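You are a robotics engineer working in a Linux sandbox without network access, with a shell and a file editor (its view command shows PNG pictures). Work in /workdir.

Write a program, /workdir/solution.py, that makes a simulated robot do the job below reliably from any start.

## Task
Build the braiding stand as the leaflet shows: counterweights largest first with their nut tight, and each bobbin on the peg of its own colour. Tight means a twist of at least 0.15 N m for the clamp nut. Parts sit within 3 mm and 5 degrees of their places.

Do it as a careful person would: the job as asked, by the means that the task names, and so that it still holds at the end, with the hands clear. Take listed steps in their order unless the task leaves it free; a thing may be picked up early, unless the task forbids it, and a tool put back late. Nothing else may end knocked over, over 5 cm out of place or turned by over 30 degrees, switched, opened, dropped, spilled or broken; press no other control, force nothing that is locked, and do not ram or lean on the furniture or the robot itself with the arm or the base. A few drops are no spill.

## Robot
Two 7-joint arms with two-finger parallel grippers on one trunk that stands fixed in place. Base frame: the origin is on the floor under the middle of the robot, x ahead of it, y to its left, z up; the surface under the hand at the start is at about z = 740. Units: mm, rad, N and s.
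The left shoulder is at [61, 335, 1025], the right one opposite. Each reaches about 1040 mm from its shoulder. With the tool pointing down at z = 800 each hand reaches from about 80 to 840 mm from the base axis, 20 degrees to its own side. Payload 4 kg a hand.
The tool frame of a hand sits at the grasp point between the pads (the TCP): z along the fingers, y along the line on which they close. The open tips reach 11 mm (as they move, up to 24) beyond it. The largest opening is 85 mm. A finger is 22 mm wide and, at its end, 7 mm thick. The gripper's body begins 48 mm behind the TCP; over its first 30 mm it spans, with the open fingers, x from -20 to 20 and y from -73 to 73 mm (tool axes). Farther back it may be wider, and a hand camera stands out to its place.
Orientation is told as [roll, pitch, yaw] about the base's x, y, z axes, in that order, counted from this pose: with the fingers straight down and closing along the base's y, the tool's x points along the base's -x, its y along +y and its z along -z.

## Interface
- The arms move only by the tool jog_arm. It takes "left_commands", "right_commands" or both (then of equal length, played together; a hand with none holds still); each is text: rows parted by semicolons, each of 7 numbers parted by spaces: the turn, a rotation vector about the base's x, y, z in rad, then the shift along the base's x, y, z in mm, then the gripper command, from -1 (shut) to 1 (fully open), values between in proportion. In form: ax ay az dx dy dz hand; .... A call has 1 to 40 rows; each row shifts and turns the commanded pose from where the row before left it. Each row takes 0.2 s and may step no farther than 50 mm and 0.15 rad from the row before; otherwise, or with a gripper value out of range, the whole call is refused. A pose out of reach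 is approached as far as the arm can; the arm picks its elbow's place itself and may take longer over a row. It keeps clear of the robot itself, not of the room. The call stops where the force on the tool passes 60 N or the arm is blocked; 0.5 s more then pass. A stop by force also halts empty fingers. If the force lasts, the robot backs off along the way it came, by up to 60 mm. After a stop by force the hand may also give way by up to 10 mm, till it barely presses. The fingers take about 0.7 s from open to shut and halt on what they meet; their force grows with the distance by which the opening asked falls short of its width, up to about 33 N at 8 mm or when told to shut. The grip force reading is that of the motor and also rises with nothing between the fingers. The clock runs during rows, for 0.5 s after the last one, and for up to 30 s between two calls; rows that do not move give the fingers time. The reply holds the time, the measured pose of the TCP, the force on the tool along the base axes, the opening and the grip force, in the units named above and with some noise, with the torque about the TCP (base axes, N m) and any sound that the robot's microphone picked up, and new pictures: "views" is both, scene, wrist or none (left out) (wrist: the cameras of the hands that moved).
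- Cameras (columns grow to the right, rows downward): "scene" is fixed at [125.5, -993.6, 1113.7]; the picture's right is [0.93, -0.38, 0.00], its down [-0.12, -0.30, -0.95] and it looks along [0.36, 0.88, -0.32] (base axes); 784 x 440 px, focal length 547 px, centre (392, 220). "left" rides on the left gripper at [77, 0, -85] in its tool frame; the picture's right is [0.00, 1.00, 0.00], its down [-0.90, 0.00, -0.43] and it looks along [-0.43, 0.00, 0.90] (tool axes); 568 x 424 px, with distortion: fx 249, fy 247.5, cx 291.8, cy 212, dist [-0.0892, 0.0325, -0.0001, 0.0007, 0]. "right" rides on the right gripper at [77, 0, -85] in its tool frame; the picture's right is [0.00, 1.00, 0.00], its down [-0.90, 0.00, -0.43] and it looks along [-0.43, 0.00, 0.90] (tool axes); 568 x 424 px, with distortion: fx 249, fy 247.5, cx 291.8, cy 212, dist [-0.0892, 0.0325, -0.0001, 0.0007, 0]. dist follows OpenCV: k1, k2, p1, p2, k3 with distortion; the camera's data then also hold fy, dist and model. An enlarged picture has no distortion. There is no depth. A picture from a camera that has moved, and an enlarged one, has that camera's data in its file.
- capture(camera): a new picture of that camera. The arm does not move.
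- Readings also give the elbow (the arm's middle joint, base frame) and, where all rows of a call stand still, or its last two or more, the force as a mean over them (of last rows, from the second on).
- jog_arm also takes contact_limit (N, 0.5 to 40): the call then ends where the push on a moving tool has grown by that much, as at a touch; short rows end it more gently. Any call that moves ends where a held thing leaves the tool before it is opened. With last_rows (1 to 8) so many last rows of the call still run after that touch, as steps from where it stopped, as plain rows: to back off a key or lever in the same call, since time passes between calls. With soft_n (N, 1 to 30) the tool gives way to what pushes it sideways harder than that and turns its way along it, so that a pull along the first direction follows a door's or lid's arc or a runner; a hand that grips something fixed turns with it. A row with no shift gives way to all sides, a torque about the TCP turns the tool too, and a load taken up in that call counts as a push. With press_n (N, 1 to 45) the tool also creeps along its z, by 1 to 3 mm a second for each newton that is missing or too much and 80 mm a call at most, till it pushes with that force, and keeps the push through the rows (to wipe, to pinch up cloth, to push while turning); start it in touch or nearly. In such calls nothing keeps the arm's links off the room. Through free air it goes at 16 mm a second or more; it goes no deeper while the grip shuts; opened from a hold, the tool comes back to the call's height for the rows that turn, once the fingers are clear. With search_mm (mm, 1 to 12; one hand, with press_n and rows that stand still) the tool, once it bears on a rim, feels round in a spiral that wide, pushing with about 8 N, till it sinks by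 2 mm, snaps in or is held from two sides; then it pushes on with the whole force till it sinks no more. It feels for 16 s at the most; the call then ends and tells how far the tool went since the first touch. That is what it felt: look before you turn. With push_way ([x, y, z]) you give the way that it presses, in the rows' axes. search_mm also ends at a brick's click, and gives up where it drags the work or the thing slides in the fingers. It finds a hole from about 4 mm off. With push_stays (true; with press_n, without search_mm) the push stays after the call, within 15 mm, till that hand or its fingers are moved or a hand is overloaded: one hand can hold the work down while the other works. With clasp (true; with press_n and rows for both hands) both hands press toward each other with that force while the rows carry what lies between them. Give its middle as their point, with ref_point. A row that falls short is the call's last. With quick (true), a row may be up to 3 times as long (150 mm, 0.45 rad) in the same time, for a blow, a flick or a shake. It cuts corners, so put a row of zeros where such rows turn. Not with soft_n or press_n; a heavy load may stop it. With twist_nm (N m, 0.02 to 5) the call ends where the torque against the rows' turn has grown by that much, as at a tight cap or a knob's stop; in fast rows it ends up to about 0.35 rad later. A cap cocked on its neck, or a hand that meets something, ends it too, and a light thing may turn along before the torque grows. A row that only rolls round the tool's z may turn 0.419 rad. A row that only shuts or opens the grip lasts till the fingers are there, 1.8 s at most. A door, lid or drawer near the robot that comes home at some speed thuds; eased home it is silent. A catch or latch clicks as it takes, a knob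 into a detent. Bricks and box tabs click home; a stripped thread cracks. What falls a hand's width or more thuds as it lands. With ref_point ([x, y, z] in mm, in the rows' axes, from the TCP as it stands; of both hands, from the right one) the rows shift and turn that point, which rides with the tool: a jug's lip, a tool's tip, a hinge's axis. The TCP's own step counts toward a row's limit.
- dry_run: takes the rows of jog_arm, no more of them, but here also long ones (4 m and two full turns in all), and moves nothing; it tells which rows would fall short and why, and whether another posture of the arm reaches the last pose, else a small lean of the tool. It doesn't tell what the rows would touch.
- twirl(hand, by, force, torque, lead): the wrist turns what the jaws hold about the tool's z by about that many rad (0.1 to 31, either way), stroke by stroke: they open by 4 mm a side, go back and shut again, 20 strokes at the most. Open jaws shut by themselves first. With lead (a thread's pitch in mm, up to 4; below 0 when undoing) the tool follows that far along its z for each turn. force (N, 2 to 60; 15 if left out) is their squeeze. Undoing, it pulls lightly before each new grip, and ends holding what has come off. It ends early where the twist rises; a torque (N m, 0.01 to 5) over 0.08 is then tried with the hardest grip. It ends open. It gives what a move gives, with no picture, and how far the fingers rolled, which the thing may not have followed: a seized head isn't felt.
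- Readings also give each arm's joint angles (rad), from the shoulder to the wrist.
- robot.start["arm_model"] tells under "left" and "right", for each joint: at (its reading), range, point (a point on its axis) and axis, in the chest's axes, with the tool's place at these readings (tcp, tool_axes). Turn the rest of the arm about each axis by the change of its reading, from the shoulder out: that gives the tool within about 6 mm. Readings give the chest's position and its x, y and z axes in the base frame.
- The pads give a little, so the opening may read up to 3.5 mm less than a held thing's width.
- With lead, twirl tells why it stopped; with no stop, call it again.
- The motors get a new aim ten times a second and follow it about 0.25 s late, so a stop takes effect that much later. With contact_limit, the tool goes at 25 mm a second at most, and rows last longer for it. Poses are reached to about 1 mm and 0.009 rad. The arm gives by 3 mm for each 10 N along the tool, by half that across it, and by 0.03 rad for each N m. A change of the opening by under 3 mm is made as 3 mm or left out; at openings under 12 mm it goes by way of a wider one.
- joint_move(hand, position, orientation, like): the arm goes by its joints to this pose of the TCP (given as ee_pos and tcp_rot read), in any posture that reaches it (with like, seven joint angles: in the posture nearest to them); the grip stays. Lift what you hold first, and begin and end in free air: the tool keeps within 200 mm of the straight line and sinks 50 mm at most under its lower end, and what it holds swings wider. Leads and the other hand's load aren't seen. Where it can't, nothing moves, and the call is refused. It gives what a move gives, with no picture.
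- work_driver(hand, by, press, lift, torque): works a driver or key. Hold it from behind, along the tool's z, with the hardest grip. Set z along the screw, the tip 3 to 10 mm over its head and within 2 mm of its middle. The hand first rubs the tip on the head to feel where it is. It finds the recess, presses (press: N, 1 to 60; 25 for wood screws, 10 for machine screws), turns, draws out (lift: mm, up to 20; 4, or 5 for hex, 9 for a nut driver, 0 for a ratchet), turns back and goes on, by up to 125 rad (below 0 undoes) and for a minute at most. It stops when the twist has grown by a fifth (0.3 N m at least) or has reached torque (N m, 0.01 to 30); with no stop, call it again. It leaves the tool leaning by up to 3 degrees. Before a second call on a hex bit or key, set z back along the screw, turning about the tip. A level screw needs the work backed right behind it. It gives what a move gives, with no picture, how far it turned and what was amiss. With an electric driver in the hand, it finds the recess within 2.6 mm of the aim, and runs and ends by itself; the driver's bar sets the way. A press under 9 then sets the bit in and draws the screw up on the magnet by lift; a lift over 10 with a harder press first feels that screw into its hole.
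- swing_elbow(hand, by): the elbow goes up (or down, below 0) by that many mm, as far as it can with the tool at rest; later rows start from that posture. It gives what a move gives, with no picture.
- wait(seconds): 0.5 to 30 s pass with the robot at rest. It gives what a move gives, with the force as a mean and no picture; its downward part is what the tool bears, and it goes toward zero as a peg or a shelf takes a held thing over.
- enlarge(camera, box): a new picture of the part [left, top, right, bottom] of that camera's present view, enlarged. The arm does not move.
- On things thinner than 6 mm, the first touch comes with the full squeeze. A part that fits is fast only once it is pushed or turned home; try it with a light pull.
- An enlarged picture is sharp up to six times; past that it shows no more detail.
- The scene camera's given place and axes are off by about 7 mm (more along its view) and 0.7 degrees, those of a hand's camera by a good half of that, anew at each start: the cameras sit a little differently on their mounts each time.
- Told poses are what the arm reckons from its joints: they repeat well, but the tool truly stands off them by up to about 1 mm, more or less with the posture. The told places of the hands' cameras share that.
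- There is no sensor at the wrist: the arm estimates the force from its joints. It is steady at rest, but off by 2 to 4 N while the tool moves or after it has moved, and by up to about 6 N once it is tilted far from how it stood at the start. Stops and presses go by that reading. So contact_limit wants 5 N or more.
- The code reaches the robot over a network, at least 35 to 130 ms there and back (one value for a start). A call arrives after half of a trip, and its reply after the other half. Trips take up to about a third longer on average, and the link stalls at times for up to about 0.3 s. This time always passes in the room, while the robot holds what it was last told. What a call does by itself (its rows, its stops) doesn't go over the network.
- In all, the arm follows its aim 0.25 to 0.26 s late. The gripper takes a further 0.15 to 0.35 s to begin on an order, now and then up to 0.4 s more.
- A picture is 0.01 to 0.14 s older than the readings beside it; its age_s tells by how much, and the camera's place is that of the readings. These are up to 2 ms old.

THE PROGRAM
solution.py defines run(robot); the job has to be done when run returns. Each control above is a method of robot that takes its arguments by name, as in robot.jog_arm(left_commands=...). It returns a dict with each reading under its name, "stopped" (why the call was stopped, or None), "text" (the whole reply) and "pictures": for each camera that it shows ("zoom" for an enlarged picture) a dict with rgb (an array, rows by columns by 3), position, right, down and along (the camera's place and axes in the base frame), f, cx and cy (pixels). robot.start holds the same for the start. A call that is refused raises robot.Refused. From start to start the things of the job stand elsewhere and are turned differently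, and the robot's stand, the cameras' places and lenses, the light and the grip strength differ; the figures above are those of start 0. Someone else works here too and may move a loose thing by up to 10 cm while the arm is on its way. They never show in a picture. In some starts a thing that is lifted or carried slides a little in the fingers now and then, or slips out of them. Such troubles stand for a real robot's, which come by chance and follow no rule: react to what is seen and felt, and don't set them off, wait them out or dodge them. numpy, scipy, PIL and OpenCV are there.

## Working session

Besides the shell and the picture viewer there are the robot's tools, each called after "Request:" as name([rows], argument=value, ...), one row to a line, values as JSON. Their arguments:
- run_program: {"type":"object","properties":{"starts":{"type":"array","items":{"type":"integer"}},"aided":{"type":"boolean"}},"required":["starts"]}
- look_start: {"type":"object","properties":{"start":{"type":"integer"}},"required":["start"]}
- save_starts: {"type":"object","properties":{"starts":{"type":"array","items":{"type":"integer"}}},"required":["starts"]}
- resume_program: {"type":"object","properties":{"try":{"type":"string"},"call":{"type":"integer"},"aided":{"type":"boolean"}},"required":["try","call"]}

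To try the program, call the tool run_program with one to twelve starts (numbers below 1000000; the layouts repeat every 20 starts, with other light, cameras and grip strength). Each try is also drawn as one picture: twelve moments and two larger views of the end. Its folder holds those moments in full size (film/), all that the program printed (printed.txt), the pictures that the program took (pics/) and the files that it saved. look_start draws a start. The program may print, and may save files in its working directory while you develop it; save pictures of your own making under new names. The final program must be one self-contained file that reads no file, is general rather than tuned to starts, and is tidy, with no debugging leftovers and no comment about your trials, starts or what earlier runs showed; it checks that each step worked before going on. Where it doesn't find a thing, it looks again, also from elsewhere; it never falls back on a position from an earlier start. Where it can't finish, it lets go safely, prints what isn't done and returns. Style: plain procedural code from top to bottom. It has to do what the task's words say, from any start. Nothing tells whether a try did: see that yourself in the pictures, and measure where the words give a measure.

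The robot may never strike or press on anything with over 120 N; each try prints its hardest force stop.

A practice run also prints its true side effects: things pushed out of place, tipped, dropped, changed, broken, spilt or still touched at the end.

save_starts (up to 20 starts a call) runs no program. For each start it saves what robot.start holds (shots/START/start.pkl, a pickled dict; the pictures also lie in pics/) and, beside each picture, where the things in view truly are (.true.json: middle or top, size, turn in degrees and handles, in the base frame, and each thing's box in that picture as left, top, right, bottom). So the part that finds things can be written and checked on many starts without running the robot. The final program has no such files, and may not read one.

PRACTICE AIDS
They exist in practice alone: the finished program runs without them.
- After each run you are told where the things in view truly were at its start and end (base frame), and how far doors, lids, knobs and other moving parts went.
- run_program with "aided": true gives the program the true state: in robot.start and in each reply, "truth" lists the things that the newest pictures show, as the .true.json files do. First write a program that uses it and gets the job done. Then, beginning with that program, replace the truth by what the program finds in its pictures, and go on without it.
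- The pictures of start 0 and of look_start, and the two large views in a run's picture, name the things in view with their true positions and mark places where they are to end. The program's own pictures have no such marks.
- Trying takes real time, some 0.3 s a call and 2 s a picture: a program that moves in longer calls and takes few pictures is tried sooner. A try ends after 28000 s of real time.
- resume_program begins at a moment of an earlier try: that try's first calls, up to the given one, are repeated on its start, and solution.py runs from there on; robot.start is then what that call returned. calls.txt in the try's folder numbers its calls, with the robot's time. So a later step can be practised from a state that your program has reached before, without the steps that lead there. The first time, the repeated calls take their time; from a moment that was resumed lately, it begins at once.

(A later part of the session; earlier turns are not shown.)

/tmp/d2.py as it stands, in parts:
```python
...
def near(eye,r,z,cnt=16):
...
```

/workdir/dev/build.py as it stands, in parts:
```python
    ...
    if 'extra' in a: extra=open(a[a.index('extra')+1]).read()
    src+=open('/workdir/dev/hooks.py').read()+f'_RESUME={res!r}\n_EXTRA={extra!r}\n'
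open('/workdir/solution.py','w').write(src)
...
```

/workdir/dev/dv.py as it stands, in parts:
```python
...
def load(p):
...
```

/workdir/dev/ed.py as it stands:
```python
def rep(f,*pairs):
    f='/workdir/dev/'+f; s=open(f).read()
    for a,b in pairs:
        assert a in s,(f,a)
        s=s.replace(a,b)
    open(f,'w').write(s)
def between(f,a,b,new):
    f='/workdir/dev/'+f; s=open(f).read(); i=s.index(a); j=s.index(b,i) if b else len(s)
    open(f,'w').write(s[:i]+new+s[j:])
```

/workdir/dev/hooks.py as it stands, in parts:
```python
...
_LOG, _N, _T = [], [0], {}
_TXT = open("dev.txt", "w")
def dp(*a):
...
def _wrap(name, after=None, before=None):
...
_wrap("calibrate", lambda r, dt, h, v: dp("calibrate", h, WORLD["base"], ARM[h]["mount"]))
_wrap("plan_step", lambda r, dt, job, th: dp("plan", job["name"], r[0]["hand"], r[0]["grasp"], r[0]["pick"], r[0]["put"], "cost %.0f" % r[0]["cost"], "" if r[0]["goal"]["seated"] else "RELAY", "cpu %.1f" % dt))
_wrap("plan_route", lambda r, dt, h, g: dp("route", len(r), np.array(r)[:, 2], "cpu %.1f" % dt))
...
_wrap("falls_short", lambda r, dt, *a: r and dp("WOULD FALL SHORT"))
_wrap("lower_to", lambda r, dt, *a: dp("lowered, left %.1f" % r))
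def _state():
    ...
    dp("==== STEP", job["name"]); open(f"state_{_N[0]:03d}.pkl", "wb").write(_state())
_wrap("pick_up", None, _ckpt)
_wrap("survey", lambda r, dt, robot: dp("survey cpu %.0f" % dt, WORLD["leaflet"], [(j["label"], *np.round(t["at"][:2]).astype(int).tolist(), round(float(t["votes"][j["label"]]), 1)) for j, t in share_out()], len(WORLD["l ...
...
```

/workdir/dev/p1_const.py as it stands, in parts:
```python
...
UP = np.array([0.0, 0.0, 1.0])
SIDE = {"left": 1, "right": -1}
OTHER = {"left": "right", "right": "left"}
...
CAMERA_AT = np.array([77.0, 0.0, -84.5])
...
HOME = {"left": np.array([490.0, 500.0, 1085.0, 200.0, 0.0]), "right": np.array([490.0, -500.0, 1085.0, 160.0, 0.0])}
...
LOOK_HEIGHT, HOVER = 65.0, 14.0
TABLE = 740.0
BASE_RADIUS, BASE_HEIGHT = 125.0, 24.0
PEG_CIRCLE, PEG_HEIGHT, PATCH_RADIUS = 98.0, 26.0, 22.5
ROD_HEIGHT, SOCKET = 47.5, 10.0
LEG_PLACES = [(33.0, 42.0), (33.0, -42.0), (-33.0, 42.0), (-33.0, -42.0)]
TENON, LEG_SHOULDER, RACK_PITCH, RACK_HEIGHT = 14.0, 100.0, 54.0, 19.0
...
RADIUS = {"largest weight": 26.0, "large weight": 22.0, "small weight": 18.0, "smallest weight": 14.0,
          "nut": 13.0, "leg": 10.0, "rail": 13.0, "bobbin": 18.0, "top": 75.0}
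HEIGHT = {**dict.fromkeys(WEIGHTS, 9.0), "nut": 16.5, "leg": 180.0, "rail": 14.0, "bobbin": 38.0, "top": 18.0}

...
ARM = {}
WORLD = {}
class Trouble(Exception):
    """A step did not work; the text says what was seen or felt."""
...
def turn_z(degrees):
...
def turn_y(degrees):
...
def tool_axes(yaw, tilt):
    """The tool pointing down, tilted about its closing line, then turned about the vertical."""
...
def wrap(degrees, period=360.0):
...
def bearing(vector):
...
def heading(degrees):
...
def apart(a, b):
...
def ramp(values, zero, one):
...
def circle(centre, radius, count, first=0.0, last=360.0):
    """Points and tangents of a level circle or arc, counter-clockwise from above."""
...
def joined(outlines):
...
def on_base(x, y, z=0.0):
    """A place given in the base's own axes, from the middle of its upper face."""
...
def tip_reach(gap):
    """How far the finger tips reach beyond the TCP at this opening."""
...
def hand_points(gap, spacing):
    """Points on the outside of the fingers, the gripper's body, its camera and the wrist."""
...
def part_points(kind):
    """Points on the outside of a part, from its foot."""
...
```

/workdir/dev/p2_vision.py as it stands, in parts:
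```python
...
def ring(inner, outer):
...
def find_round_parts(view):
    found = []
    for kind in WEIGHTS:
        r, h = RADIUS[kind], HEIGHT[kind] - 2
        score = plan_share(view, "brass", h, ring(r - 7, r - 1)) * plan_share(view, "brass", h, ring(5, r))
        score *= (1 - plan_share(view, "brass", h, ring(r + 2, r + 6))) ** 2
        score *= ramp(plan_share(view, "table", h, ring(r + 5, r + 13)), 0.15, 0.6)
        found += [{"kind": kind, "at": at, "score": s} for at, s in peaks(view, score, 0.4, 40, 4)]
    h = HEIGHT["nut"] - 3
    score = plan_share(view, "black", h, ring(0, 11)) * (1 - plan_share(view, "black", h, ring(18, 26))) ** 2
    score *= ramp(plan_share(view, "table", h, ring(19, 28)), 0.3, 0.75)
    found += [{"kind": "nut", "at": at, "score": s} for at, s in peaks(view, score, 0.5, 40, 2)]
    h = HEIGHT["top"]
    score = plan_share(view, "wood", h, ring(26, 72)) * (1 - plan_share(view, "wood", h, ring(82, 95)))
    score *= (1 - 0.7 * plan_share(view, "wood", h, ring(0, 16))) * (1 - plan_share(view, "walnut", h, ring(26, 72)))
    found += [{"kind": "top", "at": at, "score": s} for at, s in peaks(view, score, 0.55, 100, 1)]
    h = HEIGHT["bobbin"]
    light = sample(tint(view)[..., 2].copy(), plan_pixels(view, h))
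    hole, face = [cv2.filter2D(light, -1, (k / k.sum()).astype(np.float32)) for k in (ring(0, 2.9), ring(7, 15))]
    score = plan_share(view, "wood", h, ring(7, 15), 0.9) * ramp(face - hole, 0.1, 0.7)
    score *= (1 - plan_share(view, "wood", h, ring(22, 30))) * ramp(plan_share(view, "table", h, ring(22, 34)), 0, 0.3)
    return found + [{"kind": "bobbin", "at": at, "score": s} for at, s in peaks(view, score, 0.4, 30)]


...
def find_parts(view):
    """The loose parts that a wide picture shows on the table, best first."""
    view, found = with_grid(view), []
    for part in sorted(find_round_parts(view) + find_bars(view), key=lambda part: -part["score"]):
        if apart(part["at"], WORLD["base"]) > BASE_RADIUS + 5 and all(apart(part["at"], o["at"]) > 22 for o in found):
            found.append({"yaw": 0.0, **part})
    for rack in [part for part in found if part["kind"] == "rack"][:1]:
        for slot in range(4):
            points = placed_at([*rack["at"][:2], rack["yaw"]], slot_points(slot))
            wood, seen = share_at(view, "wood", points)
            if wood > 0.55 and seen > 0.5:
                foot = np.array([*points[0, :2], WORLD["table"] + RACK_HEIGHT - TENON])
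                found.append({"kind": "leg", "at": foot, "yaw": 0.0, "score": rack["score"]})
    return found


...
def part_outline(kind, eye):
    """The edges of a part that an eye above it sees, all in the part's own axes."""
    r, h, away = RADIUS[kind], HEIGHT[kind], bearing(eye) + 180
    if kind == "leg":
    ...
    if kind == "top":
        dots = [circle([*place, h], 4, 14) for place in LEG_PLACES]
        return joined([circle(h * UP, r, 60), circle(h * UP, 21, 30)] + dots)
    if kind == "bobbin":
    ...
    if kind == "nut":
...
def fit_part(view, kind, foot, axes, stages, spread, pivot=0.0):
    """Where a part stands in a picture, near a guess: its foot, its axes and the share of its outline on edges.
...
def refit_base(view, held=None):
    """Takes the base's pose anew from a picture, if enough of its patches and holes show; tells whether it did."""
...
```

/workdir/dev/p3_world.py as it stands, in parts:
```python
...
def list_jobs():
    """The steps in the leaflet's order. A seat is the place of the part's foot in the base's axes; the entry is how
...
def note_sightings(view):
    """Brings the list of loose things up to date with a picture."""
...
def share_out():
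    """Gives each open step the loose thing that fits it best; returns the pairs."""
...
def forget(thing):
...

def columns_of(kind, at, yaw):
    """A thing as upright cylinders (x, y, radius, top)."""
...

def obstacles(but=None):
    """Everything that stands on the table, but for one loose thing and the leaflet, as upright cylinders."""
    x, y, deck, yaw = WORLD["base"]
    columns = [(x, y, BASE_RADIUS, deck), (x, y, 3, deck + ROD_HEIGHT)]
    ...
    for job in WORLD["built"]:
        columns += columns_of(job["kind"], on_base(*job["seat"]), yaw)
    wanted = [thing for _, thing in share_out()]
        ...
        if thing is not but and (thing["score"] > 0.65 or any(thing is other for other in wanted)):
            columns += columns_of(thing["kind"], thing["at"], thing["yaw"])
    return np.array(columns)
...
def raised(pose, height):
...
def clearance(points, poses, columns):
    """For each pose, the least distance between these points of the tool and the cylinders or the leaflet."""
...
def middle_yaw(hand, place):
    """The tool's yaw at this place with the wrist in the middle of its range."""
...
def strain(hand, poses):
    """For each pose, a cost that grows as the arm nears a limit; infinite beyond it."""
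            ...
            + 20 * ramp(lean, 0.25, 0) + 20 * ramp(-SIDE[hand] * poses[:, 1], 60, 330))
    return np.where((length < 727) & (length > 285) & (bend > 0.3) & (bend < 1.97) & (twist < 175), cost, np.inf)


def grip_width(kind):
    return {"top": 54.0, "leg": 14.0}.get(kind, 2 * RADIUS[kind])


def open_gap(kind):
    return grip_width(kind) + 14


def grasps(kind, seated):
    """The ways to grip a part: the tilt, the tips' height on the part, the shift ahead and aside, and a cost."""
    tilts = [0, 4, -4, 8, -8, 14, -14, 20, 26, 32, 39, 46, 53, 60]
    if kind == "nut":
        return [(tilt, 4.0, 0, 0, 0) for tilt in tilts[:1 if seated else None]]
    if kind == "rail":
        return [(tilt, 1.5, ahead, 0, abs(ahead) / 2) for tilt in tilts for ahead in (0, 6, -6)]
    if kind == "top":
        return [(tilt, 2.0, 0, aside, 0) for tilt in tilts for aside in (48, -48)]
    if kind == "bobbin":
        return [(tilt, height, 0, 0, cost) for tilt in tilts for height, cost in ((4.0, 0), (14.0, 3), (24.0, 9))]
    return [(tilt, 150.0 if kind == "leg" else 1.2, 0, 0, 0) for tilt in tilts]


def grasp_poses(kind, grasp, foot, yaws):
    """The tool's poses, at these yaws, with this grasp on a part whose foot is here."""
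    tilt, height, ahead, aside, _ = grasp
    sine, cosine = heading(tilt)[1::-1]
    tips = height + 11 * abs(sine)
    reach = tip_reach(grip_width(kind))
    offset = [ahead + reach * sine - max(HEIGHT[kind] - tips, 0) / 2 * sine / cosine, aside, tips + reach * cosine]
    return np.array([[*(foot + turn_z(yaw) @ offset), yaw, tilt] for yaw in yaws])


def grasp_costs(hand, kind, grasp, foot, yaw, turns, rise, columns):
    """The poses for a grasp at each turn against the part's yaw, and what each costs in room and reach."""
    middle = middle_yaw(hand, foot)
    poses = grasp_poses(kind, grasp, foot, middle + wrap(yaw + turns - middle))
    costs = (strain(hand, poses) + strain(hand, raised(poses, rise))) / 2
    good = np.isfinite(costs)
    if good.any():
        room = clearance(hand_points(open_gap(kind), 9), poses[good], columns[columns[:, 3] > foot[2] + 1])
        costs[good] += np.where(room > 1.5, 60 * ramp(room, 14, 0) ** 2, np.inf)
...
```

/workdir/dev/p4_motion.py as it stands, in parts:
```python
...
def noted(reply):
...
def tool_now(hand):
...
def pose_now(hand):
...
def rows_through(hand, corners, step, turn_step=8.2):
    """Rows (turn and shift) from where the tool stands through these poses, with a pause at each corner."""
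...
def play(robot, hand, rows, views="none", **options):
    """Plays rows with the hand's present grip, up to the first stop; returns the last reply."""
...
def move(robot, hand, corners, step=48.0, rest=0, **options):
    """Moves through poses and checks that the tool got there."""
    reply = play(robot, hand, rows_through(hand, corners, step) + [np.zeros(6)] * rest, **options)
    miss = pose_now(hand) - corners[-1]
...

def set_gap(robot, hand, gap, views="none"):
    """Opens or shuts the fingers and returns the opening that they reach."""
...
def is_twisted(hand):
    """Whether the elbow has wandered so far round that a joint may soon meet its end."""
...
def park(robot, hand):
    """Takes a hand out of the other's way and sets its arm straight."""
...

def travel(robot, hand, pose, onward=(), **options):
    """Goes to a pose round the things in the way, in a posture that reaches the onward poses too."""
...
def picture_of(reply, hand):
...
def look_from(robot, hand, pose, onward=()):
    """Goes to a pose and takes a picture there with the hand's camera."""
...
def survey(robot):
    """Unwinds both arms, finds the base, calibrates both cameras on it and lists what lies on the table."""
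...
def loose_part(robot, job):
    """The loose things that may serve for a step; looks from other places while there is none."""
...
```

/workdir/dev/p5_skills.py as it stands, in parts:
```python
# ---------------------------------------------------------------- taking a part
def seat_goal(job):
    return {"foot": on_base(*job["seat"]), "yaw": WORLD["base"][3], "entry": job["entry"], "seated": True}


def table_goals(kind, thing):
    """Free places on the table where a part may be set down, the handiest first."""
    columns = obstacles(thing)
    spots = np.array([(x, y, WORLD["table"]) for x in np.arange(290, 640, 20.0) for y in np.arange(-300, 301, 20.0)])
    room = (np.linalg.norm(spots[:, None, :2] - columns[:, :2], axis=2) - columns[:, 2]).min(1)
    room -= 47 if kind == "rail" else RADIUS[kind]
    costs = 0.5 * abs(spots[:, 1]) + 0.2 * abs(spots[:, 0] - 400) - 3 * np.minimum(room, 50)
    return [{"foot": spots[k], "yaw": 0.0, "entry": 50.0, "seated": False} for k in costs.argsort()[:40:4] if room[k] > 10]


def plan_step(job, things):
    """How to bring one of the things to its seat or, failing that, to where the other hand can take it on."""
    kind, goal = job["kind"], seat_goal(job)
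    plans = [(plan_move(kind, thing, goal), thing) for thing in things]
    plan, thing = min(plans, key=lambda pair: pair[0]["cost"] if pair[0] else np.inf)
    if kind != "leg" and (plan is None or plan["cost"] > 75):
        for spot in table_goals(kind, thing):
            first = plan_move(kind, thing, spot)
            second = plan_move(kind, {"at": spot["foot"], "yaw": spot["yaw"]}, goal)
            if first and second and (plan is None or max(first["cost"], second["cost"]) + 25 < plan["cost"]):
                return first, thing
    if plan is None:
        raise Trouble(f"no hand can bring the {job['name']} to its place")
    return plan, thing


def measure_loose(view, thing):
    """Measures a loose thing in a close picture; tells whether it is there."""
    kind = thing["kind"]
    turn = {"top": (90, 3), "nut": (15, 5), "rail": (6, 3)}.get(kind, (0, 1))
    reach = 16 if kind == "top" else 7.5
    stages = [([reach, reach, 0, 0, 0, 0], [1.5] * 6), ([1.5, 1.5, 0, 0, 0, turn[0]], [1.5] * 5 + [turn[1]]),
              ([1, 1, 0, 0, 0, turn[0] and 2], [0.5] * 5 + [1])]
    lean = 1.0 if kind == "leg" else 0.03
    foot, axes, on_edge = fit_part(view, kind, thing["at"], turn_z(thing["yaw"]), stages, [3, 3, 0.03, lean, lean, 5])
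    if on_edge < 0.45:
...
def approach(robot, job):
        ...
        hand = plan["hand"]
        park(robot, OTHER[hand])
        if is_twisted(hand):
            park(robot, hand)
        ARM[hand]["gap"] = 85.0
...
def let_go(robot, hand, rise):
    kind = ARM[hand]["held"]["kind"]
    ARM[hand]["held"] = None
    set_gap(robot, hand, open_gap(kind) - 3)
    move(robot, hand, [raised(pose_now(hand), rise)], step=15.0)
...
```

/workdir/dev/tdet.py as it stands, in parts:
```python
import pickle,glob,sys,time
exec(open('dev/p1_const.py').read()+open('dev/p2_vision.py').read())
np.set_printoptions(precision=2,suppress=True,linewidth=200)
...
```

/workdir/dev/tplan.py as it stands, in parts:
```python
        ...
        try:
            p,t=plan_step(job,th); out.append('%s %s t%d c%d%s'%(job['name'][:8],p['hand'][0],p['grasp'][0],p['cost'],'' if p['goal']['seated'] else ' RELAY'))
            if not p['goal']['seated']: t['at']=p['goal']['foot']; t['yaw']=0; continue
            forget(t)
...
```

```bash
cd /workdir
python3 - <<'E'
exec(open('dev/ed.py').read())
rep('p1_const.py',('"top": 75.0}','"top": 80.0}'),('"top": 18.0}','"top": 22.0}'),('ROD_HEIGHT, SOCKET = 47.5, 10.0','ROD_HEIGHT, SOCKET = 47.5, 16.0'))
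rep('p2_vision.py',
('''        dots = [circle([*place, h], 4, 14) for place in LEG_PLACES]
        return joined([circle(h * UP, r, 60), circle(h * UP, 21, 30)] + dots)''',
'''        dots = [circle([*place, h + 0.4], 3.9, 18) for place in LEG_PLACES]
        return joined([circle(20.7 * UP, 77.8, 48), circle(15.2 * UP, 21.9, 30)] + dots)'''),
('ring(82, 95)','ring(87, 100)'),
('found.append({"yaw": 0.0, **part})','found.append({"yaw": 0.0, "lean": 0.0, **part})'),
('"at": foot, "yaw": 0.0, "score"','"at": foot, "yaw": 0.0, "lean": 0.0, "score"'))
between('p3_world.py','def columns_of','def obstacles','''def axes_of(thing):
    """A thing's axes: it leans toward its yaw."""
    return turn_z(thing["yaw"]) @ turn_y(thing["lean"])


def seat_of(job):
    return {"kind": job["kind"], "at": on_base(*job["seat"]), "yaw": WORLD["base"][3], "lean": 0.0,
            "entry": job["entry"], "seated": True}


def columns_of(thing):
    """A thing as upright cylinders (x, y, radius, top)."""
    kind, at, axes = thing["kind"], thing["at"], axes_of(thing)
    if kind == "rack":
        return [(*(at + x * axes[:, 0])[:2], 29, at[2] + RACK_HEIGHT) for x in np.linspace(-85, 85, 7)]
    if kind == "rail":
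        return [(*place[:2], 14, place[2]) for place in at + np.linspace([-36, 0, 14], [36, 0, 14], 7) @ axes.T]
    if thing["lean"]:
        middles = at + np.linspace(0, HEIGHT[kind], 2 + int(HEIGHT[kind] / 12))[:, None] * axes[:, 2]
        return [(*place[:2], RADIUS[kind], place[2] + RADIUS[kind]) for place in middles]
    if kind == "leg":
        return [(*at[:2], 10, at[2] + LEG_SHOULDER), (*at[:2], 7, at[2] + HEIGHT[kind])]
    return [(*at[:2], RADIUS[kind], at[2] + HEIGHT[kind])]


''')
rep('p3_world.py',
('columns += columns_of(job["kind"], on_base(*job["seat"]), yaw)','columns += columns_of(seat_of(job))'),
('columns += columns_of(thing["kind"], thing["at"], thing["yaw"])','columns += columns_of(thing)'),
('x, y, deck, yaw = WORLD["base"]','x, y, deck, _ = WORLD["base"]'),
('''    return np.where((length < 727) & (length > 285) & (bend > 0.3) & (bend < 1.97) & (twist < 175), cost, np.inf)''',
'''    within = (length < 727) & (length > 285) & (bend > 0.3) & (bend < 1.97) & (twist < 175)
    return np.where(within & (poses[:, 4] > -41) & (poses[:, 4] < 63), cost, np.inf)'''))
between('p3_world.py','def grip_width',None,'''def grip_width(kind):
    return {"top": 60.5, "leg": 14.0}.get(kind, 2 * RADIUS[kind])


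def open_gap(kind):
    return grip_width(kind) + 14


def tcp_offset(kind, tilt, point, tips):
    """Where the TCP is when the tilted fingers pass a point and end at the height of tips."""
    sine, cosine = heading(tilt)[1::-1]
    return point + np.array([sine, 0, cosine]) * (tip_reach(grip_width(kind)) - (point[2] - tips) / cosine)


def upright_grasps(kind, seated):
    """The ways to grip an upright part: the tool's tilt and offset against it, the turns about it, and a cost."""
    tilts = [0] if kind == "nut" and seated else [0, 4, -4, 8, -8, 14, -14, 20, 26, 32, 39, 46, 53, 60]
    places = {"nut": [(0, 0, 4, 0)], "leg": [(0, 0, 150, 0)], "top": [(0, 49.5, 2, 0), (0, -49.5, 2, 0)],
              "rail": [(0, 0, 1.5, 0), (6, 0, 1.5, 3), (-6, 0, 1.5, 3)],
              "bobbin": [(0, 0, 4, 0), (0, 0, 14, 3), (0, 0, 24, 9)]}.get(kind, [(0, 0, 1.2, 0)])
    turns = np.arange(0, 360, 180.0 if kind == "rail" else 5.0)
    for tilt, (ahead, aside, lowest, cost) in itertools.product(tilts, places):
        tips = lowest + 11 * abs(np.sin(np.radians(tilt)))
        point = np.array([ahead, aside, max(tips, (tips + HEIGHT[kind]) / 2)])
        yield {"tilt": tilt, "offset": tcp_offset(kind, tilt, point, tips), "turns": turns, "height": point[2],
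               "cost": cost + 0.6 * abs(tilt)}


def fallen_grasps(kind, thing):
    """The same for a part that lies or leans: the fingers close across its axis."""
    height = {"leg": 140.0, "nut": 11.0}.get(kind, HEIGHT[kind] / 2)
    for turn, tilt in itertools.product((0, 180), (0, 15, -15, 30, -30, -38, 40, 52, 60)):
        lean = thing["lean"] * heading(turn)[0]
        point, (sine, cosine) = turn_y(lean)[:, 2] * height, heading(tilt)[1::-1]
        tips = max(WORLD["table"] - thing["at"][2] + 1.5 + 11 * abs(sine), point[2] - 9 * cosine)
        yield {"tilt": tilt - lean, "offset": turn_y(-lean) @ tcp_offset(kind, tilt, point, tips),
               "turns": np.array([turn]), "height": height, "cost": 0.1 * abs(tilt) + 10 * ramp(tilt, -25, -40)}


def grasp_costs(hand, grasp, thing, turns, rise, columns):
    """The tool's poses for a grasp at each turn against the thing's yaw, and what each costs in room and reach."""
    middle = middle_yaw(hand, thing["at"])
    yaws, leans = middle + wrap(thing["yaw"] + turns - middle), thing["lean"] * np.cos(np.radians(turns))
    places = thing["at"] + Rotation.from_euler("ZY", np.c_[yaws, leans], degrees=True).apply(grasp["offset"])
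    poses = np.c_[places, yaws, grasp["tilt"] + leans]
    costs = (strain(hand, poses) + strain(hand, raised(poses, rise))) / 2
    good = np.isfinite(costs)
    if good.any():
        higher = columns[columns[:, 3] > min(thing["at"][2] + 1, poses[:, 2].min() - 20)]
        room = clearance(hand_points(open_gap(thing["kind"]), 9), poses[good], higher)
        costs[good] += np.where(room > 1.0, 60 * ramp(room, 14, 0) ** 2, np.inf)
    return poses, costs


def plan_move(thing, goal, hands=tuple(SIDE)):
    """The best way for one hand to take a loose thing to a goal, or None."""
    kind, columns, best = thing["kind"], obstacles(thing), {"cost": np.inf}
    grasps = fallen_grasps(kind, thing) if thing["lean"] else upright_grasps(kind, goal["seated"])
    for grasp, hand in itertools.product(sorted(grasps, key=lambda grasp: grasp["cost"]), hands):
        if grasp["cost"] > best["cost"]:
            break
        turns = grasp["turns"] if goal["lean"] else np.arange(0, 360, 180.0 if kind == "rail" else 5.0)
        puts, put_costs = grasp_costs(hand, grasp, goal, turns, goal["entry"] + HOVER, columns)
        if grasp["cost"] + put_costs.min() >= best["cost"]:
            continue
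        picks, pick_costs = grasp_costs(hand, grasp, thing, grasp["turns"], LOOK_HEIGHT, columns)
        change = abs(picks - pose_now(hand)) @ [0.01, 0.01, 0, 0.02, 0.1]
        pick_costs += change + 6 * ramp(change, 0.3, 0.8)
        costs = grasp["cost"] + pick_costs[:, None] + put_costs + 0.015 * abs(picks[:, None, 3] - puts[:, 3])
        if kind == "top":
            costs[wrap(turns[:, None] - turns, 180) != 0] = np.inf
        i, k = np.unravel_index(costs.argmin(), costs.shape)
        if costs[i, k] < best["cost"]:
            best = {"hand": hand, "grasp": grasp, "pick": picks[i], "put": puts[k], "cost": costs[i, k], "goal": goal}
    return best if "hand" in best else None


def table_goals(kind, lean, yaw, columns):
    """Free places on the table where a part may be set down, upright or lying, the handiest first."""
    spots = np.array([(x, y, WORLD["table"]) for x in np.arange(290, 640, 20.0) for y in np.arange(-480, 481, 20.0)])
    room = (np.linalg.norm(spots[:, None, :2] - columns[:, :2], axis=2) - columns[:, 2]).min(1)
    room -= max(RADIUS[kind], 47 * (kind == "rail"), HEIGHT[kind] / 2 * bool(lean))
    costs = 0.4 * abs(spots[:, 1]) + 0.3 * abs(spots[:, 0] - 400) - 4 * np.minimum(room, 60)
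    costs[room < 5] = np.inf
    offset = RADIUS[kind] * UP - HEIGHT[kind] / 2 * heading(yaw) if lean else 0
    goals = []
    while len(goals) < 6 and np.isfinite(costs.min()):
        spot = spots[costs.argmin()]
        goals.append({"kind": kind, "at": spot + offset, "yaw": yaw, "lean": lean, "entry": 30.0, "seated": False})
        costs[np.linalg.norm(spots - spot, axis=1) < 70] = np.inf
    return goals


def plan_step(job, things):
    """How to bring one of the things to its seat or, failing that, to a stop on the table on the way there."""
    kind, seat = job["kind"], seat_of(job)
    thing = max(things, key=lambda thing: thing["lean"])
    if not thing["lean"] or kind == "leg":
        plans = [(plan_move(other, seat), other) for other in ([thing] if thing["lean"] else things)]
        plan, thing = min(plans, key=lambda pair: pair[0]["cost"] if pair[0] else np.inf)
        if plan and (plan["cost"] < 75 or kind == "leg" or thing.get("set down")):
            return plan, thing
    else:
        plan = None
    for lean, yaw in [(0.0, 0.0)] * (kind != "leg") + [(90.0, yaw) for yaw in (180.0, 120.0, 240.0) if thing["lean"]]:
        for stop in table_goals(kind, lean, yaw, obstacles(thing)):
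            first = plan_move(thing, stop)
            if first and thing["lean"] and kind != "leg":
                return first, thing
            second = first and plan_move(stop, seat)
            if second and (plan is None or max(first["cost"], second["cost"]) + 25 < plan["cost"]):
                return first, thing
            if second:
                break
    if plan is None:
        raise Trouble(f"no hand can bring the {job['name']} to its place")
    return plan, thing


def carried_points(hand):
    points, held = hand_points(WORLD["reply"][hand + "_finger_gap"], 12), ARM[hand]["held"]
    return points if held is None else np.vstack([points, held["foot"] + part_points(held["kind"]) @ held["axes"].T])


def plan_route(hand, goal):
    """The corners of a short way to a pose that keeps clear of the things, within reach, and low with a load."""
    start, points, columns = pose_now(hand), carried_points(hand), obstacles()

    def at(place, level, share):
        return np.array([*place[:2], level, *(start + share * (goal - start))[3:]])

    def drawn_in(pose, pull):
        inward = np.array([440, SIDE[hand] * 150]) - pose[:2]
        return pose[:2] + inward * min(1, pull / (np.linalg.norm(inward) + 1e-6))

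    def drawn_out(pose):
        return WORLD["base"][:2] + max(185, apart(pose, WORLD["base"])) * heading(bearing(pose[:2] - WORLD["base"][:2]))[:2]

    def size(change):
        return np.hypot(np.linalg.norm(change[..., :3], axis=-1), 1.6 * np.linalg.norm(change[..., 3:], axis=-1))

    def effort(way):
        lengths, heights = size(np.diff(way, axis=0)), (way[1:, 2] + way[:-1, 2]) / 2 - max(start[2], goal[2])
        return (lengths * (1 + (ARM[hand]["held"] is not None) * np.maximum(heights, 0) / 100)).sum()

    detours = [WORLD["base"][:2] + radius * heading(angle)[:2] for radius in (190, 260) for angle in range(60, 301, 30)]
    ways = [np.array([start, goal])]
    for level in max(start[2], goal[2]) + np.array([0, 25, 50, 90, 140, 200, 270]):
        up, over = at(start, level, 0), at(goal, level, 1)
        for first, last in itertools.product((0, 70, 160, 280), repeat=2):
            middle = [at(drawn_in(start, first), level, 0), at(drawn_in(goal, last), level, 1)]
            ways.append(np.array([start, *middle, goal]))
            if first or last:
                ways.append(np.array([start, up, *middle, over, goal]))
                ways.append(np.array([start, raised(start, 25), *middle, raised(goal, 25), goal]))
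        if level < max(start[2], goal[2]) + 100:
            outside = [at(drawn_out(start), level, 0), at(drawn_out(goal), level, 1)]
            for vias in [[]] + [[at(place, level, 0.5)] for place in detours]:
                ways.append(np.array([start, up, outside[0], *vias, outside[1], over, goal]))
    best, best_cost = None, np.inf
    for least, way in sorted(((effort(way), way) for way in ways), key=lambda pair: pair[0]):
        if least > best_cost:
            break
        poses = np.vstack([np.linspace(a, b, 2 + int(size(b - a) / 14))[1:] for a, b in zip(way, way[1:])])
        cost = least + strain(hand, poses[min(2, len(poses) - 1):]).mean() * 5
        for share in range(3):
            if cost < best_cost and len(poses) > share:
                room = clearance(points, poses[share::3], columns)
                cost += 100 * (ramp(room, 24, 0) ** 2).sum() + 3000 * ramp(room, 4, -10).sum()
        if cost < best_cost:
            best, best_cost = way, cost
    if best is None:
        raise Trouble(f"the {hand} arm has no way to {np.round(goal[:3])}")
    return [b for a, b in zip(best, best[1:]) if size(b - a) > 0.01] or [goal]
''')
rep('p4_motion.py',
('''    reply = play(robot, hand, rows_through(hand, corners, step) + [np.zeros(6)] * rest, **options)''',
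'''    step = step if ARM[hand]["held"] is None else min(step, 24.0)
    reply = play(robot, hand, rows_through(hand, corners, step) + [np.zeros(6)] * rest, **options)'''),
('''def set_gap(''','''def shift(robot, hand, by, step=25.0, **options):
    """Shifts the tool without turning it."""
    count = 1 + int(np.linalg.norm(by) / step)
    return play(robot, hand, [np.r_[0, 0, 0, np.divide(by, count)]] * count + [np.zeros(6)], **options)


def set_gap('''),
('''        ARM[hand]["held"] = None
        raise Trouble''','''        ARM[hand]["held"], WORLD["last seen"] = None, tool_now(hand)[0]
        raise Trouble'''),
('''def travel(''','''def make_room(robot, hand):
    """Gets a hand ready for work: the other one aside, its own arm straight and its fingers open."""
    park(robot, OTHER[hand])
    if is_twisted(hand):
        park(robot, hand)
    ARM[hand]["gap"] = 85.0


def travel('''))
open('dev/p5_skills.py','w').write('''# ---------------------------------------------------------------- taking a part
def measure_loose(view, thing):
    """Measures an upright loose thing in a close picture; tells whether it is there."""
    kind = thing["kind"]
    turn = {"top": (90, 3), "nut": (15, 5), "rail": (6, 3)}.get(kind, (0, 1))
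    reach = 16.5 if kind == "top" else 7.5
    stages = [([reach, reach, 0, 0, 0, 0], [1.5] * 6), ([1.5, 1.5, 0, 0, 0, turn[0]], [1.5] * 5 + [turn[1]]),
              ([1, 1, 0, 0, 0, turn[0] and 2], [0.5] * 5 + [1])]
    lean = 1.0 if kind == "leg" else 0.03
    foot, axes, on_edge = fit_part(view, kind, thing["at"], turn_z(thing["yaw"]), stages, [3, 3, 0.03, lean, lean, 5])
    if on_edge < 0.55:
        return False
    middle = foot + (165 if kind == "leg" else 0) * axes[:, 2]
    thing.update(at=np.array([*middle[:2], thing["at"][2]]), yaw=bearing(axes[:, 0]))
    return True


def approach(robot, job):
    """Brings a hand over the part and measures it there, again if it has moved; returns the plan and the part."""
    for _ in range(7):
        plan, thing = plan_step(job, loose_part(robot, job))
        hand = plan["hand"]
        make_room(robot, hand)
        view = look_from(robot, hand, raised(plan["pick"], LOOK_HEIGHT), [plan["pick"]])
        WORLD["last seen"] = thing["at"]
        if thing["lean"]:
            return plan, thing
        note_sightings(view)
        if not any(other is thing and step["label"] == job["label"] for step, other in share_out()):
            continue
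        if not measure_loose(view, thing):
            forget(thing)
            continue
        plan = plan_move(thing, plan["goal"], [hand])
        if plan and (abs(plan["pick"] - pose_now(hand)) < [25, 25, np.inf, 25, 9]).all():
            return plan, thing
    raise Trouble(f"the {job['name']} is not where it seemed to be")


def line_up(robot, hand, point, place, tolerance):
    """Shifts the tool till a point that rides with it is at a place, correcting what the joints leave over."""
    for _ in range(5):
        position, axes = tool_now(hand)
        miss = place - position - axes @ point
        if np.hypot(*miss[:2]) < tolerance and abs(miss[2]) < 1.2:
            return
        if shift(robot, hand, miss)["stopped"]:
            raise Trouble(f"the {hand} hand is blocked")


def pick_up(robot, job):
    """Grips the part for a step and lifts it; returns the plan for it."""
    plan, thing = approach(robot, job)
    hand, kind, pose = plan["hand"], job["kind"], plan["pick"]
    ARM[hand]["gap"] = open_gap(kind)
    above = raised(pose, min(LOOK_HEIGHT, 2 * RADIUS[kind] + 8 if thing["lean"] else HEIGHT[kind] - plan["grasp"]["height"] + 28))
    move(robot, hand, [above], step=25.0)
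    line_up(robot, hand, np.zeros(3), above[:3], 0.8)
    move(robot, hand, [pose], step=5.0, contact_limit=10)
    gap = set_gap(robot, hand, 0.0, "wrist")
    forget(thing)
    if not -4.5 < gap - grip_width(kind) < 3:
        raise Trouble(f"the fingers shut to {gap:.1f} mm on the {job['name']}")
    position, axes = tool_now(hand)
    foot = (thing["at"] - position) @ axes
    foot[1] = -plan["grasp"]["offset"][1]
    ARM[hand]["held"] = {"kind": kind, "foot": foot, "axes": axes.T @ axes_of(thing), "height": plan["grasp"]["height"]}
    learn_grip(picture_of(WORLD["reply"], hand))
    move(robot, hand, [raised(pose, 30)], step=8.0)
    return plan


# ---------------------------------------------------------------- putting a part in its place
def held_part(hand):
    position, axes = tool_now(hand)
    held = ARM[hand]["held"]
    return held["kind"], position + axes @ held["foot"], axes @ held["axes"]


def fit_held(view, foot, axes, stages, free=True):
    """Fits the held part in a picture; the guess and the result are in the tool's frame."""
    held, (position, tool) = ARM[view["hand"]]["held"], view["tool"]
    kind, give = held["kind"], 5 if free else 0.03
    spread = [5, 2, give, give, give, 3] if kind == "top" else [5, 1, give, 0.1, give, 1 if kind == "rail" else 10]
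    foot, axes, on_edge = fit_part(view, kind, position + tool @ foot, tool @ axes, stages, spread, held["height"])
    return (foot - position) @ tool, tool.T @ axes, on_edge


def learn_grip(view):
    """Notes where the part sits in the fingers, and how it looks there, while it still stands where it stood."""
    held = ARM[view["hand"]]["held"]
    turn = {"nut": 15, "top": 4.5, "rail": 3}.get(held["kind"], 0)
    stages = [([3, 0, 0, 0, 0, turn], [0.5] * 5 + [1.5])]
    foot, axes, on_edge = fit_held(view, held["foot"], held["axes"], stages, False)
    if on_edge > 0.45:
        held.update(foot=foot, axes=axes)
    held["looks"] = fit_held(view, held["foot"], held["axes"], [([0] * 6, [1] * 6)])


def measure_held(view):
    """Compares the part in the fingers with how it looked before, and notes how it has slid."""
    held = ARM[view["hand"]]["held"]
    foot, axes, on_edge = held["looks"]
    now = fit_held(view, foot, axes, [([0] * 6, [1] * 6)])
    turn = np.degrees(Rotation.from_matrix(now[1] @ axes.T).as_rotvec())
    ray = foot + held["height"] * axes[:, 2] - CAMERA_AT
    across = np.linalg.norm(np.cross(now[0] + held["height"] * now[1][:, 2] - CAMERA_AT, ray)) / np.linalg.norm(ray)
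    held["check"] = (across, turn, now[2], on_edge)
    if now[2] > on_edge - 0.2 and across < 0.6 and abs(turn[1]) < (1.2 if held["kind"] == "leg" else 3):
        return True
    wide = fit_held(view, foot, axes, [([6, 0, 12, 0, 16, 0], [1.5] * 4 + [2] * 2), ([1, 0, 1, 0, 1.5, 0], [0.5] * 6)])
    now = max(now, wide, key=lambda fit: fit[2])
    if now[2] > 0.45:
        turn = now[1] @ axes.T
        held.update(foot=now[0] + turn @ (held["foot"] - foot), axes=turn @ held["axes"], looks=now)
    return now[2] > 0.45


def holding_pose(hand, goal, near):
    """The tool's pose, with a yaw near the given one, that has the held part upright with its foot at the goal."""
    held = ARM[hand]["held"]
    tilt = np.degrees(np.arctan2(held["axes"][0, 2], -held["axes"][2, 2]))
    yaw = near[3]
    if held["kind"] in ("rail", "top"):
        yaw += wrap(goal["yaw"] - bearing(tool_axes(yaw, tilt) @ held["axes"][:, 0]), 180)
    return np.array([*(goal["at"] - tool_axes(yaw, tilt) @ held["foot"]), yaw, tilt])


def lower(robot, hand, level):
    """Lowers the held part toward a level till it meets something; returns how far above the level its foot ends."""
    shift(robot, hand, (level - 4 - held_part(hand)[1][2]) * UP, 3.0, contact_limit=7)
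    return held_part(hand)[1][2] - level


def insert(robot, hand, job, near):
    """Lines the held part up over its seat and slides it home, feeling for the way where it catches."""
    seat, entry = seat_of(job), job["entry"]
    allowed = entry - 3.0 if job["kind"] == "nut" else 2.0
    spacing = 1.0 if job["kind"] == "leg" else 1.6
    offsets = sorted(itertools.product(range(-4, 5), range(-2, 3)), key=lambda pair: np.hypot(pair[0], 1.6 * pair[1]))
    move(robot, hand, [raised(holding_pose(hand, seat, near), entry + 6)], step=10.0)
    for ahead, aside in offsets[:25 if job["kind"] == "leg" else 11]:
        aim = seat["at"] + turn_z(near[3]) @ [spacing * ahead, spacing * aside, entry + 3]
        line_up(robot, hand, ARM[hand]["held"]["foot"], aim, 0.35)
        left = lower(robot, hand, seat["at"][2])
        for width in (2, 3):
            if allowed < left < entry - 3:
                play(robot, hand, [np.zeros(6)] * 2, press_n=8, search_mm=width, push_way=[0, 0, -1])
                left = lower(robot, hand, seat["at"][2])
        if left < allowed:
            return
        shift(robot, hand, (entry + 3 - left) * UP, 8.0)
    raise Trouble(f"the {job['name']} stops {left:.1f} mm above its seat")


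def let_go(robot, hand, rise):
    """Opens the fingers a little and draws the hand up; returns the picture from there."""
    kind = ARM[hand]["held"]["kind"]
    ARM[hand]["held"] = None
    set_gap(robot, hand, open_gap(kind) - 3)
    return picture_of(move(robot, hand, [raised(pose_now(hand), rise)], step=15.0, rest=2, views="wrist"), hand)


def tighten(robot, hand):
    """Runs the nut down its thread till it is tight."""
    turned = 0.0
    for _ in range(6):
        reply = noted(robot.twirl(hand=hand, by=31, force=15, torque=0.25, lead=1.0))
        turned += abs(reply["fingers rolled"])
        if reply["stopped"]:
            break
    if "torque asked for" not in str(reply["stopped"]):
        raise Trouble(f"the nut does not get tight after {turned:.0f} rad: {reply['stopped']}")


def set_down(robot, label, hand, goal, pose):
    """Stands or lays the held part on the table."""
    travel(robot, hand, raised(pose, goal["entry"]), [pose])
    shift(robot, hand, -(goal["entry"] + 3) * UP, 4.0, contact_limit=7)
    WORLD["last seen"] = goal["at"]
    if not goal["lean"]:
        WORLD["loose"].append({**goal, "score": 1.0, "sharpness": 0.0, "votes": {label: 2.0}, "set down": True})
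    let_go(robot, hand, LOOK_HEIGHT)


def is_seated(view, job):
    """Whether a picture shows the part on its seat."""
    seat = seat_of(job)
    stages = [([1.5, 1.5, 0, 0, 0, 15 * (job["kind"] == "nut")], [0.75] * 5 + [3])]
    foot, _, on_edge = fit_part(view, job["kind"], seat["at"], axes_of(seat), stages, [2, 2, 0.03, 0.5, 0.5, 3])
    return on_edge > 0.45 and apart(foot, seat["at"]) < 2.5


def put_in(robot, job, plan):
    """Takes the held part to its seat and leaves it there."""
    hand, seat = plan["hand"], plan["goal"]
    view = look_from(robot, hand, raised(holding_pose(hand, seat, plan["put"]), seat["entry"] + HOVER), [plan["put"]])
    if not measure_held(view):
        raise Trouble(f"the {job['name']} sits askew in the fingers")
    refit_base(view, held_part(hand))
    insert(robot, hand, job, plan["put"])
    if job["kind"] == "nut":
        tighten(robot, hand)
    view = let_go(robot, hand, max(seat["entry"] * (job["kind"] != "rail"), 35) + HOVER)
    is_seated(view, job)


# ---------------------------------------------------------------- the job
def free_hands(robot, job):
    """After a mishap: sets down what a hand holds, and draws the hands up out of the things."""
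    for hand in SIDE:
        held = ARM[hand]["held"]
        if held is not None:
            if apart(held_part(hand)[1], WORLD["base"]) < BASE_RADIUS:
                rise = seat_of(job)["at"][2] + job["entry"] + HOVER - held_part(hand)[1][2]
                shift(robot, hand, max(rise, 0) * UP, 8.0)
            goal = table_goals(held["kind"], 0.0, 0.0, obstacles())[0]
            yaw = middle_yaw(hand, goal["at"])
            set_down(robot, job["label"], hand, goal, holding_pose(hand, goal, [0, 0, 0, yaw]))
        elif pose_now(hand)[2] < HOME[hand][2] - 30:
            set_gap(robot, hand, open_gap(job["kind"]))
            shift(robot, hand, 50 * UP, 15.0)


def begin(robot):
    WORLD.update(reply=robot.start, table=TABLE, base=None, leaflet=None, loose=[], built=[], jobs=list_jobs())
    for hand in SIDE:
        ARM[hand] = {"mount": np.zeros(6), "calibrated": False, "gap": 85.0, "held": None}
    survey(robot)


def build(robot):
    tries = 0
    while WORLD["jobs"] and tries < 4:
        job, tries = WORLD["jobs"][0], tries + 1
        try:
            plan = pick_up(robot, job)
            if plan["goal"]["seated"]:
                put_in(robot, job, plan)
                WORLD["built"].append(WORLD["jobs"].pop(0))
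                tries = 0
            else:
                set_down(robot, job["label"], plan["hand"], plan["goal"], plan["put"])
        except Trouble as trouble:
            print(f"{job['name']}: {trouble}")
            free_hands(robot, job)


def run(robot):
    begin(robot)
    build(robot)
    for hand in sorted(SIDE, key=lambda hand: abs(pose_now(hand)[1])):
        park(robot, hand)
''')
rep('p4_motion.py',('''            park(robot, OTHER[hand])
            ARM[hand]["gap"] = 85.0
''','''            make_room(robot, hand)
'''))
rep('hooks.py',('r[0]["grasp"], r[0]["pick"]','r[0]["grasp"]["tilt"], r[0]["grasp"]["offset"], r[0]["pick"]'),
('_wrap("lower_to", lambda r, dt, *a: dp("lowered, left %.1f" % r))','''_wrap("lower", lambda r, dt, robot, h, l: dp("lowered, left %.1f" % r, "foot off", (held_part(h)[1] - seat_of(WORLD["jobs"][0])["at"]) @ turn_z(pose_now(h)[3])))
_wrap("is_seated", lambda r, dt, v, j: dp("seated", j["name"], r))
def print(*a, _p=print):
    _p(*a); dp("PRINT", *a)'''),
('_wrap("pick_up", None, _ckpt)','_wrap("pick_up", None, _ckpt)'))
E
sed -i "s/p\['grasp'\]\[0\]/p['grasp']['tilt']/; s/t\['at'\]=p\['goal'\]\['foot'\]; t\['yaw'\]=0/t['at']=p['goal']['at']; t['yaw']=0; t['set down']=True/" dev/tplan.py
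python3 dev/build.py;  (python3 dev/tplan.py 21 22 23 > /tmp/p1.txt &  python3 dev/tplan.py 27 30 > /tmp/p2.txt; wait); grep -v '^[0-9]' /tmp/p1.txt /tmp/p2.txt -h; python3 - <<'E'
import pickle
L=pickle.load(open('/workdir/runs/015_start5/log.pkl','rb'))
print(L[-1][2].keys())
E
```

```text
built 1535 lines
     smallest r t-14 c20|nut r t-8 c16 RELAY|rail 2 r t-4 c26|purple b l t-14 c26|yellow b l t-8 c19|teal bob l t-14 c25|red bobb l t-14 c31|orange b l t-14 c27|blue bob l t-14 c33|pink bob l t-8 c23|green bo l t-14 c27 55s
     leg 1 r t4 c15|leg 2 r t4 c16|leg 3 r t4 c16|leg 4 r t4 c17|purple b l t-14 c22|yellow b l t4 c44|red bobb r t-14 c37|orange b r t-14 c28|blue bob r t4 c16|pink bob l t-4 c17|green bo l t-14 c26 36s
     large we r t-4 c15|purple b l t-14 c24|yellow b l t-8 c20|teal bob r t14 c45|red bobb r t-14 c31|orange b r t-14 c27|blue bob l t4 c17|green bo l t-14 c24 39s
     large we r t-8 c13|small we r t-8 c15|smallest r t-8 c15|nut r t-8 c13 RELAY|purple b l t-14 c25|yellow b l t-8 c18|teal bob r t-4 c15|red bobb r t-14 c30|orange b l t-14 c37|blue bob l t-14 c27|pink bob l t-8 c24|green bo l t-14 c27 47s
     leg 1 r t14 c21|leg 2 r t8 c19|leg 3 r t4 c15|rail 1 r t8 c37|rail 2 r t4 c25|purple b l t-14 c24|yellow b l t46 c89|teal bob r t53 c130|red bobb r t-14 c59|orange b r t-14 c44|blue bob l t4 c14|pink bob l t4 c16|green bo l t-14 c27 33s
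dict_keys(['stopped', 'text', 't', 'left_ee_pos', 'left_tcp_rot', 'left_wrist_force', 'left_mean force', 'left_ft_torque', 'left_finger_gap', 'left_grasp_force', 'left_joint angles', 'left_elbow', 'right_ee_pos', 'right_tcp_rot', 'right_wrist_force', 'right_mean force', 'right_ft_torque', 'right_finger_gap', 'right_grasp_force', 'right_joint angles', 'right_elbow', "left joints allow a turn about the tool's z of", 'chest position', 'chest axes', 'truth', 'pictures'])
```

```bash
cd /workdir; cat > /tmp/x2.py <<'E'
for _t in WORLD["loose"]: _t.setdefault("lean",0.0)
E
python3 dev/build.py resume 015_start5 341 extra /tmp/x2.py
```

```text
built 1535 lines
```

Request:
resume_program(try="015_start5", call=341)

```text
start 5: the program crashed; ended at 889 s after 0 calls; force stops 0; side effects: none; picture: runs/016_start5/film.png
truly, at the start (base frame, mm): round stand base middle [483.0, -4.0, 776.0], turned -167.0 degrees; largest counterweight middle [319.0, -274.0, 744.0], turned -121.0 degrees; large counterweight middle [470.0, -287.0, 744.0], turned -58.0 degrees; small counterweight middle [356.0, -421.0, 744.0], turned -175.0 degrees; smallest counterweight middle [385.0, -520.0, 744.0], turned 24.0 degrees; stand leg middle [562.0, -207.0, 835.0], turned -94.0 degrees; stand leg middle [558.0, -260.0, 835.0], turned -94.0 degrees; stand leg middle [554.0, -314.0, 835.0], turned -94.0 degrees; stand leg middle [550.0, -368.0, 835.0], turned -94.0 degrees; leg rail middle [489.0, -474.0, 747.0], turned -137.0 degrees; leg rail middle [348.0, -194.0, 747.0], turned -99.0 degrees; weighted bobbin middle [346.0, 339.0, 759.0], turned -72.0 degrees; weighted bobbin middle [391.0, 504.0, 759.0], turned 146.0 degrees; weighted bobbin middle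 [403.0, 410.0, 759.0], turned 47.0 degrees; weighted bobbin middle [308.0, 457.0, 759.0], turned -131.0 degrees; weighted bobbin middle [257.0, 184.0, 759.0], turned -178.0 degrees
truly, at the end (base frame, mm): round stand base middle [483.0, -4.0, 776.0], turned -167.0 degrees; largest counterweight middle [483.0, -3.0, 768.0], turned -119.0 degrees; large counterweight middle [483.0, -3.0, 777.0], turned -54.0 degrees; small counterweight middle [482.0, -4.0, 786.0], turned -172.0 degrees; smallest counterweight middle [482.0, -4.0, 795.0], turned 26.0 degrees; stand leg middle [531.0, -27.0, 840.0], turned -91.0 degrees; stand leg middle [449.0, -45.0, 840.0], turned -91.0 degrees; stand leg middle [517.0, 37.0, 840.0], turned -91.0 degrees; stand leg middle [435.0, 19.0, 840.0], turned -91.0 degrees; leg rail middle [523.0, 6.0, 856.0], turned -168.0 degrees; leg rail middle [441.0, -13.0, 856.0], turned -168.0 degrees; weighted bobbin middle [403.0, -60.0, 783.0], turned 170.0 degrees; weighted bobbin middle [466.0, -100.0, 783.0], turned 138.0 degrees; weighted bobbin middle [539.0, -84.0, 783.0], turned -80.0 degrees; weighted bobbin middle [580.0, -21.0, 783.0], turned -138.0 degrees; weighted bobbin middle [563.0, 53.0, 783.0], turned -135.0 degrees
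left: ['top'] calls 341 cpu 1
Traceback (most recent call last):
  File "solution.py", line 1528, in run
    _run(robot)
    ~~~~^^^^^^^
  File "solution.py", line 1441, in run
    build(robot)
    ~~~~~^^^^^^^
  File "solution.py", line 1427, in build
    plan = pick_up(robot, job)
  File "solution.py", line 1474, in w
    if before: before(*a, **k)
               ~~~~~~^^^^^^^^^
  File "solution.py", line 1516, in _ckpt
    dp("==== STEP", job["name"]); open(f"state_{_N[0]:03d}.pkl", "wb").write(_state())
    ~~^^^^^^^^^^^^^^^^^^^^^^^^^^
  File "solution.py", line 1452, in dp
    print(f"[{_N[0]} t{WORLD.get('reply', {}).get('t', 0):.0f}]", *a, file=_TXT, flush=True)
    ~~~~~^^^^^^^^^^^^^^^^^^^^^^^^^^^^^^^^^^^^^^^^^^^^^^^^^^^^^^^^^^^^^^^^^^^^^^^^^^^^^^^^^^^
TypeError: print() got an unexpected keyword argument 'file'

During handling of the above exception, another exception occurred:

Traceback (most recent call last):
  File "solution.py", line 1530, in run
    dp(traceback.format_exc()); print("EXC", repr(e)[:200])
    ~~^^^^^^^^^^^^^^^^^^^^^^^^
  File "solution.py", line 1452, in dp
    print(f"[{_N[0]} t{WORLD.get('reply', {}).get('t', 0):.0f}]", *a, file=_TXT, flush=True)
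    ~~~~~^^^^^^^^^^^^^^^^^^^^^^^^^^^^^^^^^^^^^^^^^^^^^^^^^^^^^^^^^^^^^^^^^^^^^^^^^^^^^^^^^^^
TypeError: print() got an unexpected keyword argument 'file'

During handling of the above exception, another exception occurred:

Traceback (most recent call last):
  File "solution.py", line 1532, in run
    print("left:", [j["name"] for j in WORLD.get("jobs", [])][:3], "calls", _N[0], "cpu %.0f" % time.process_time())
    ~~~~~^^^^^^^^^^^^^^^^^^^^^^^^^^^^^^^^^^^^^^^^^^^^^^^^^^^^^^^^^^^^^^^^^^^^^^^^^^^^^^^^^^^^^^^^^^^^^^^^^^^^^^^^^^^
  File "solution.py", line 1512, in print
    _p(*a); dp("PRINT", *a)
            ~~^^^^^^^^^^^^^
  File "solution.py", line 1452, in dp
    print(f"[{_N[0]} t{WORLD.get('reply', {}).get('t', 0):.0f}]", *a, file=_TXT, flush=True)
    ~~~~~^^^^^^^^^^^^^^^^^^^^^^^^^^^^^^^^^^^^^^^^^^^^^^^^^^^^^^^^^^^^^^^^^^^^^^^^^^^^^^^^^^^
TypeError: print() got an unexpected keyword argument 'file'
```

```bash
cd /workdir/runs/016_start5; cut -c1-200 dev.txt | sed 's/ q \[[^]]*\]//' | head -70
```

```text
(no output)
```

```bash
cd /workdir; python3 - <<'E'
exec(open('dev/ed.py').read())
rep('hooks.py',('''    print(f"[{_N[0]} t{WORLD.get('reply', {}).get('t', 0):.0f}]", *a, file=_TXT, flush=True)''','''    _p0(f"[{_N[0]} t{WORLD.get('reply', {}).get('t', 0):.0f}]", *a, file=_TXT, flush=True)'''),
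('_TXT = open("dev.txt", "w")','_TXT = open("dev.txt", "w"); _p0 = print'))
E
python3 dev/build.py resume 015_start5 341 extra /tmp/x2.py
```

```text
built 1535 lines
```

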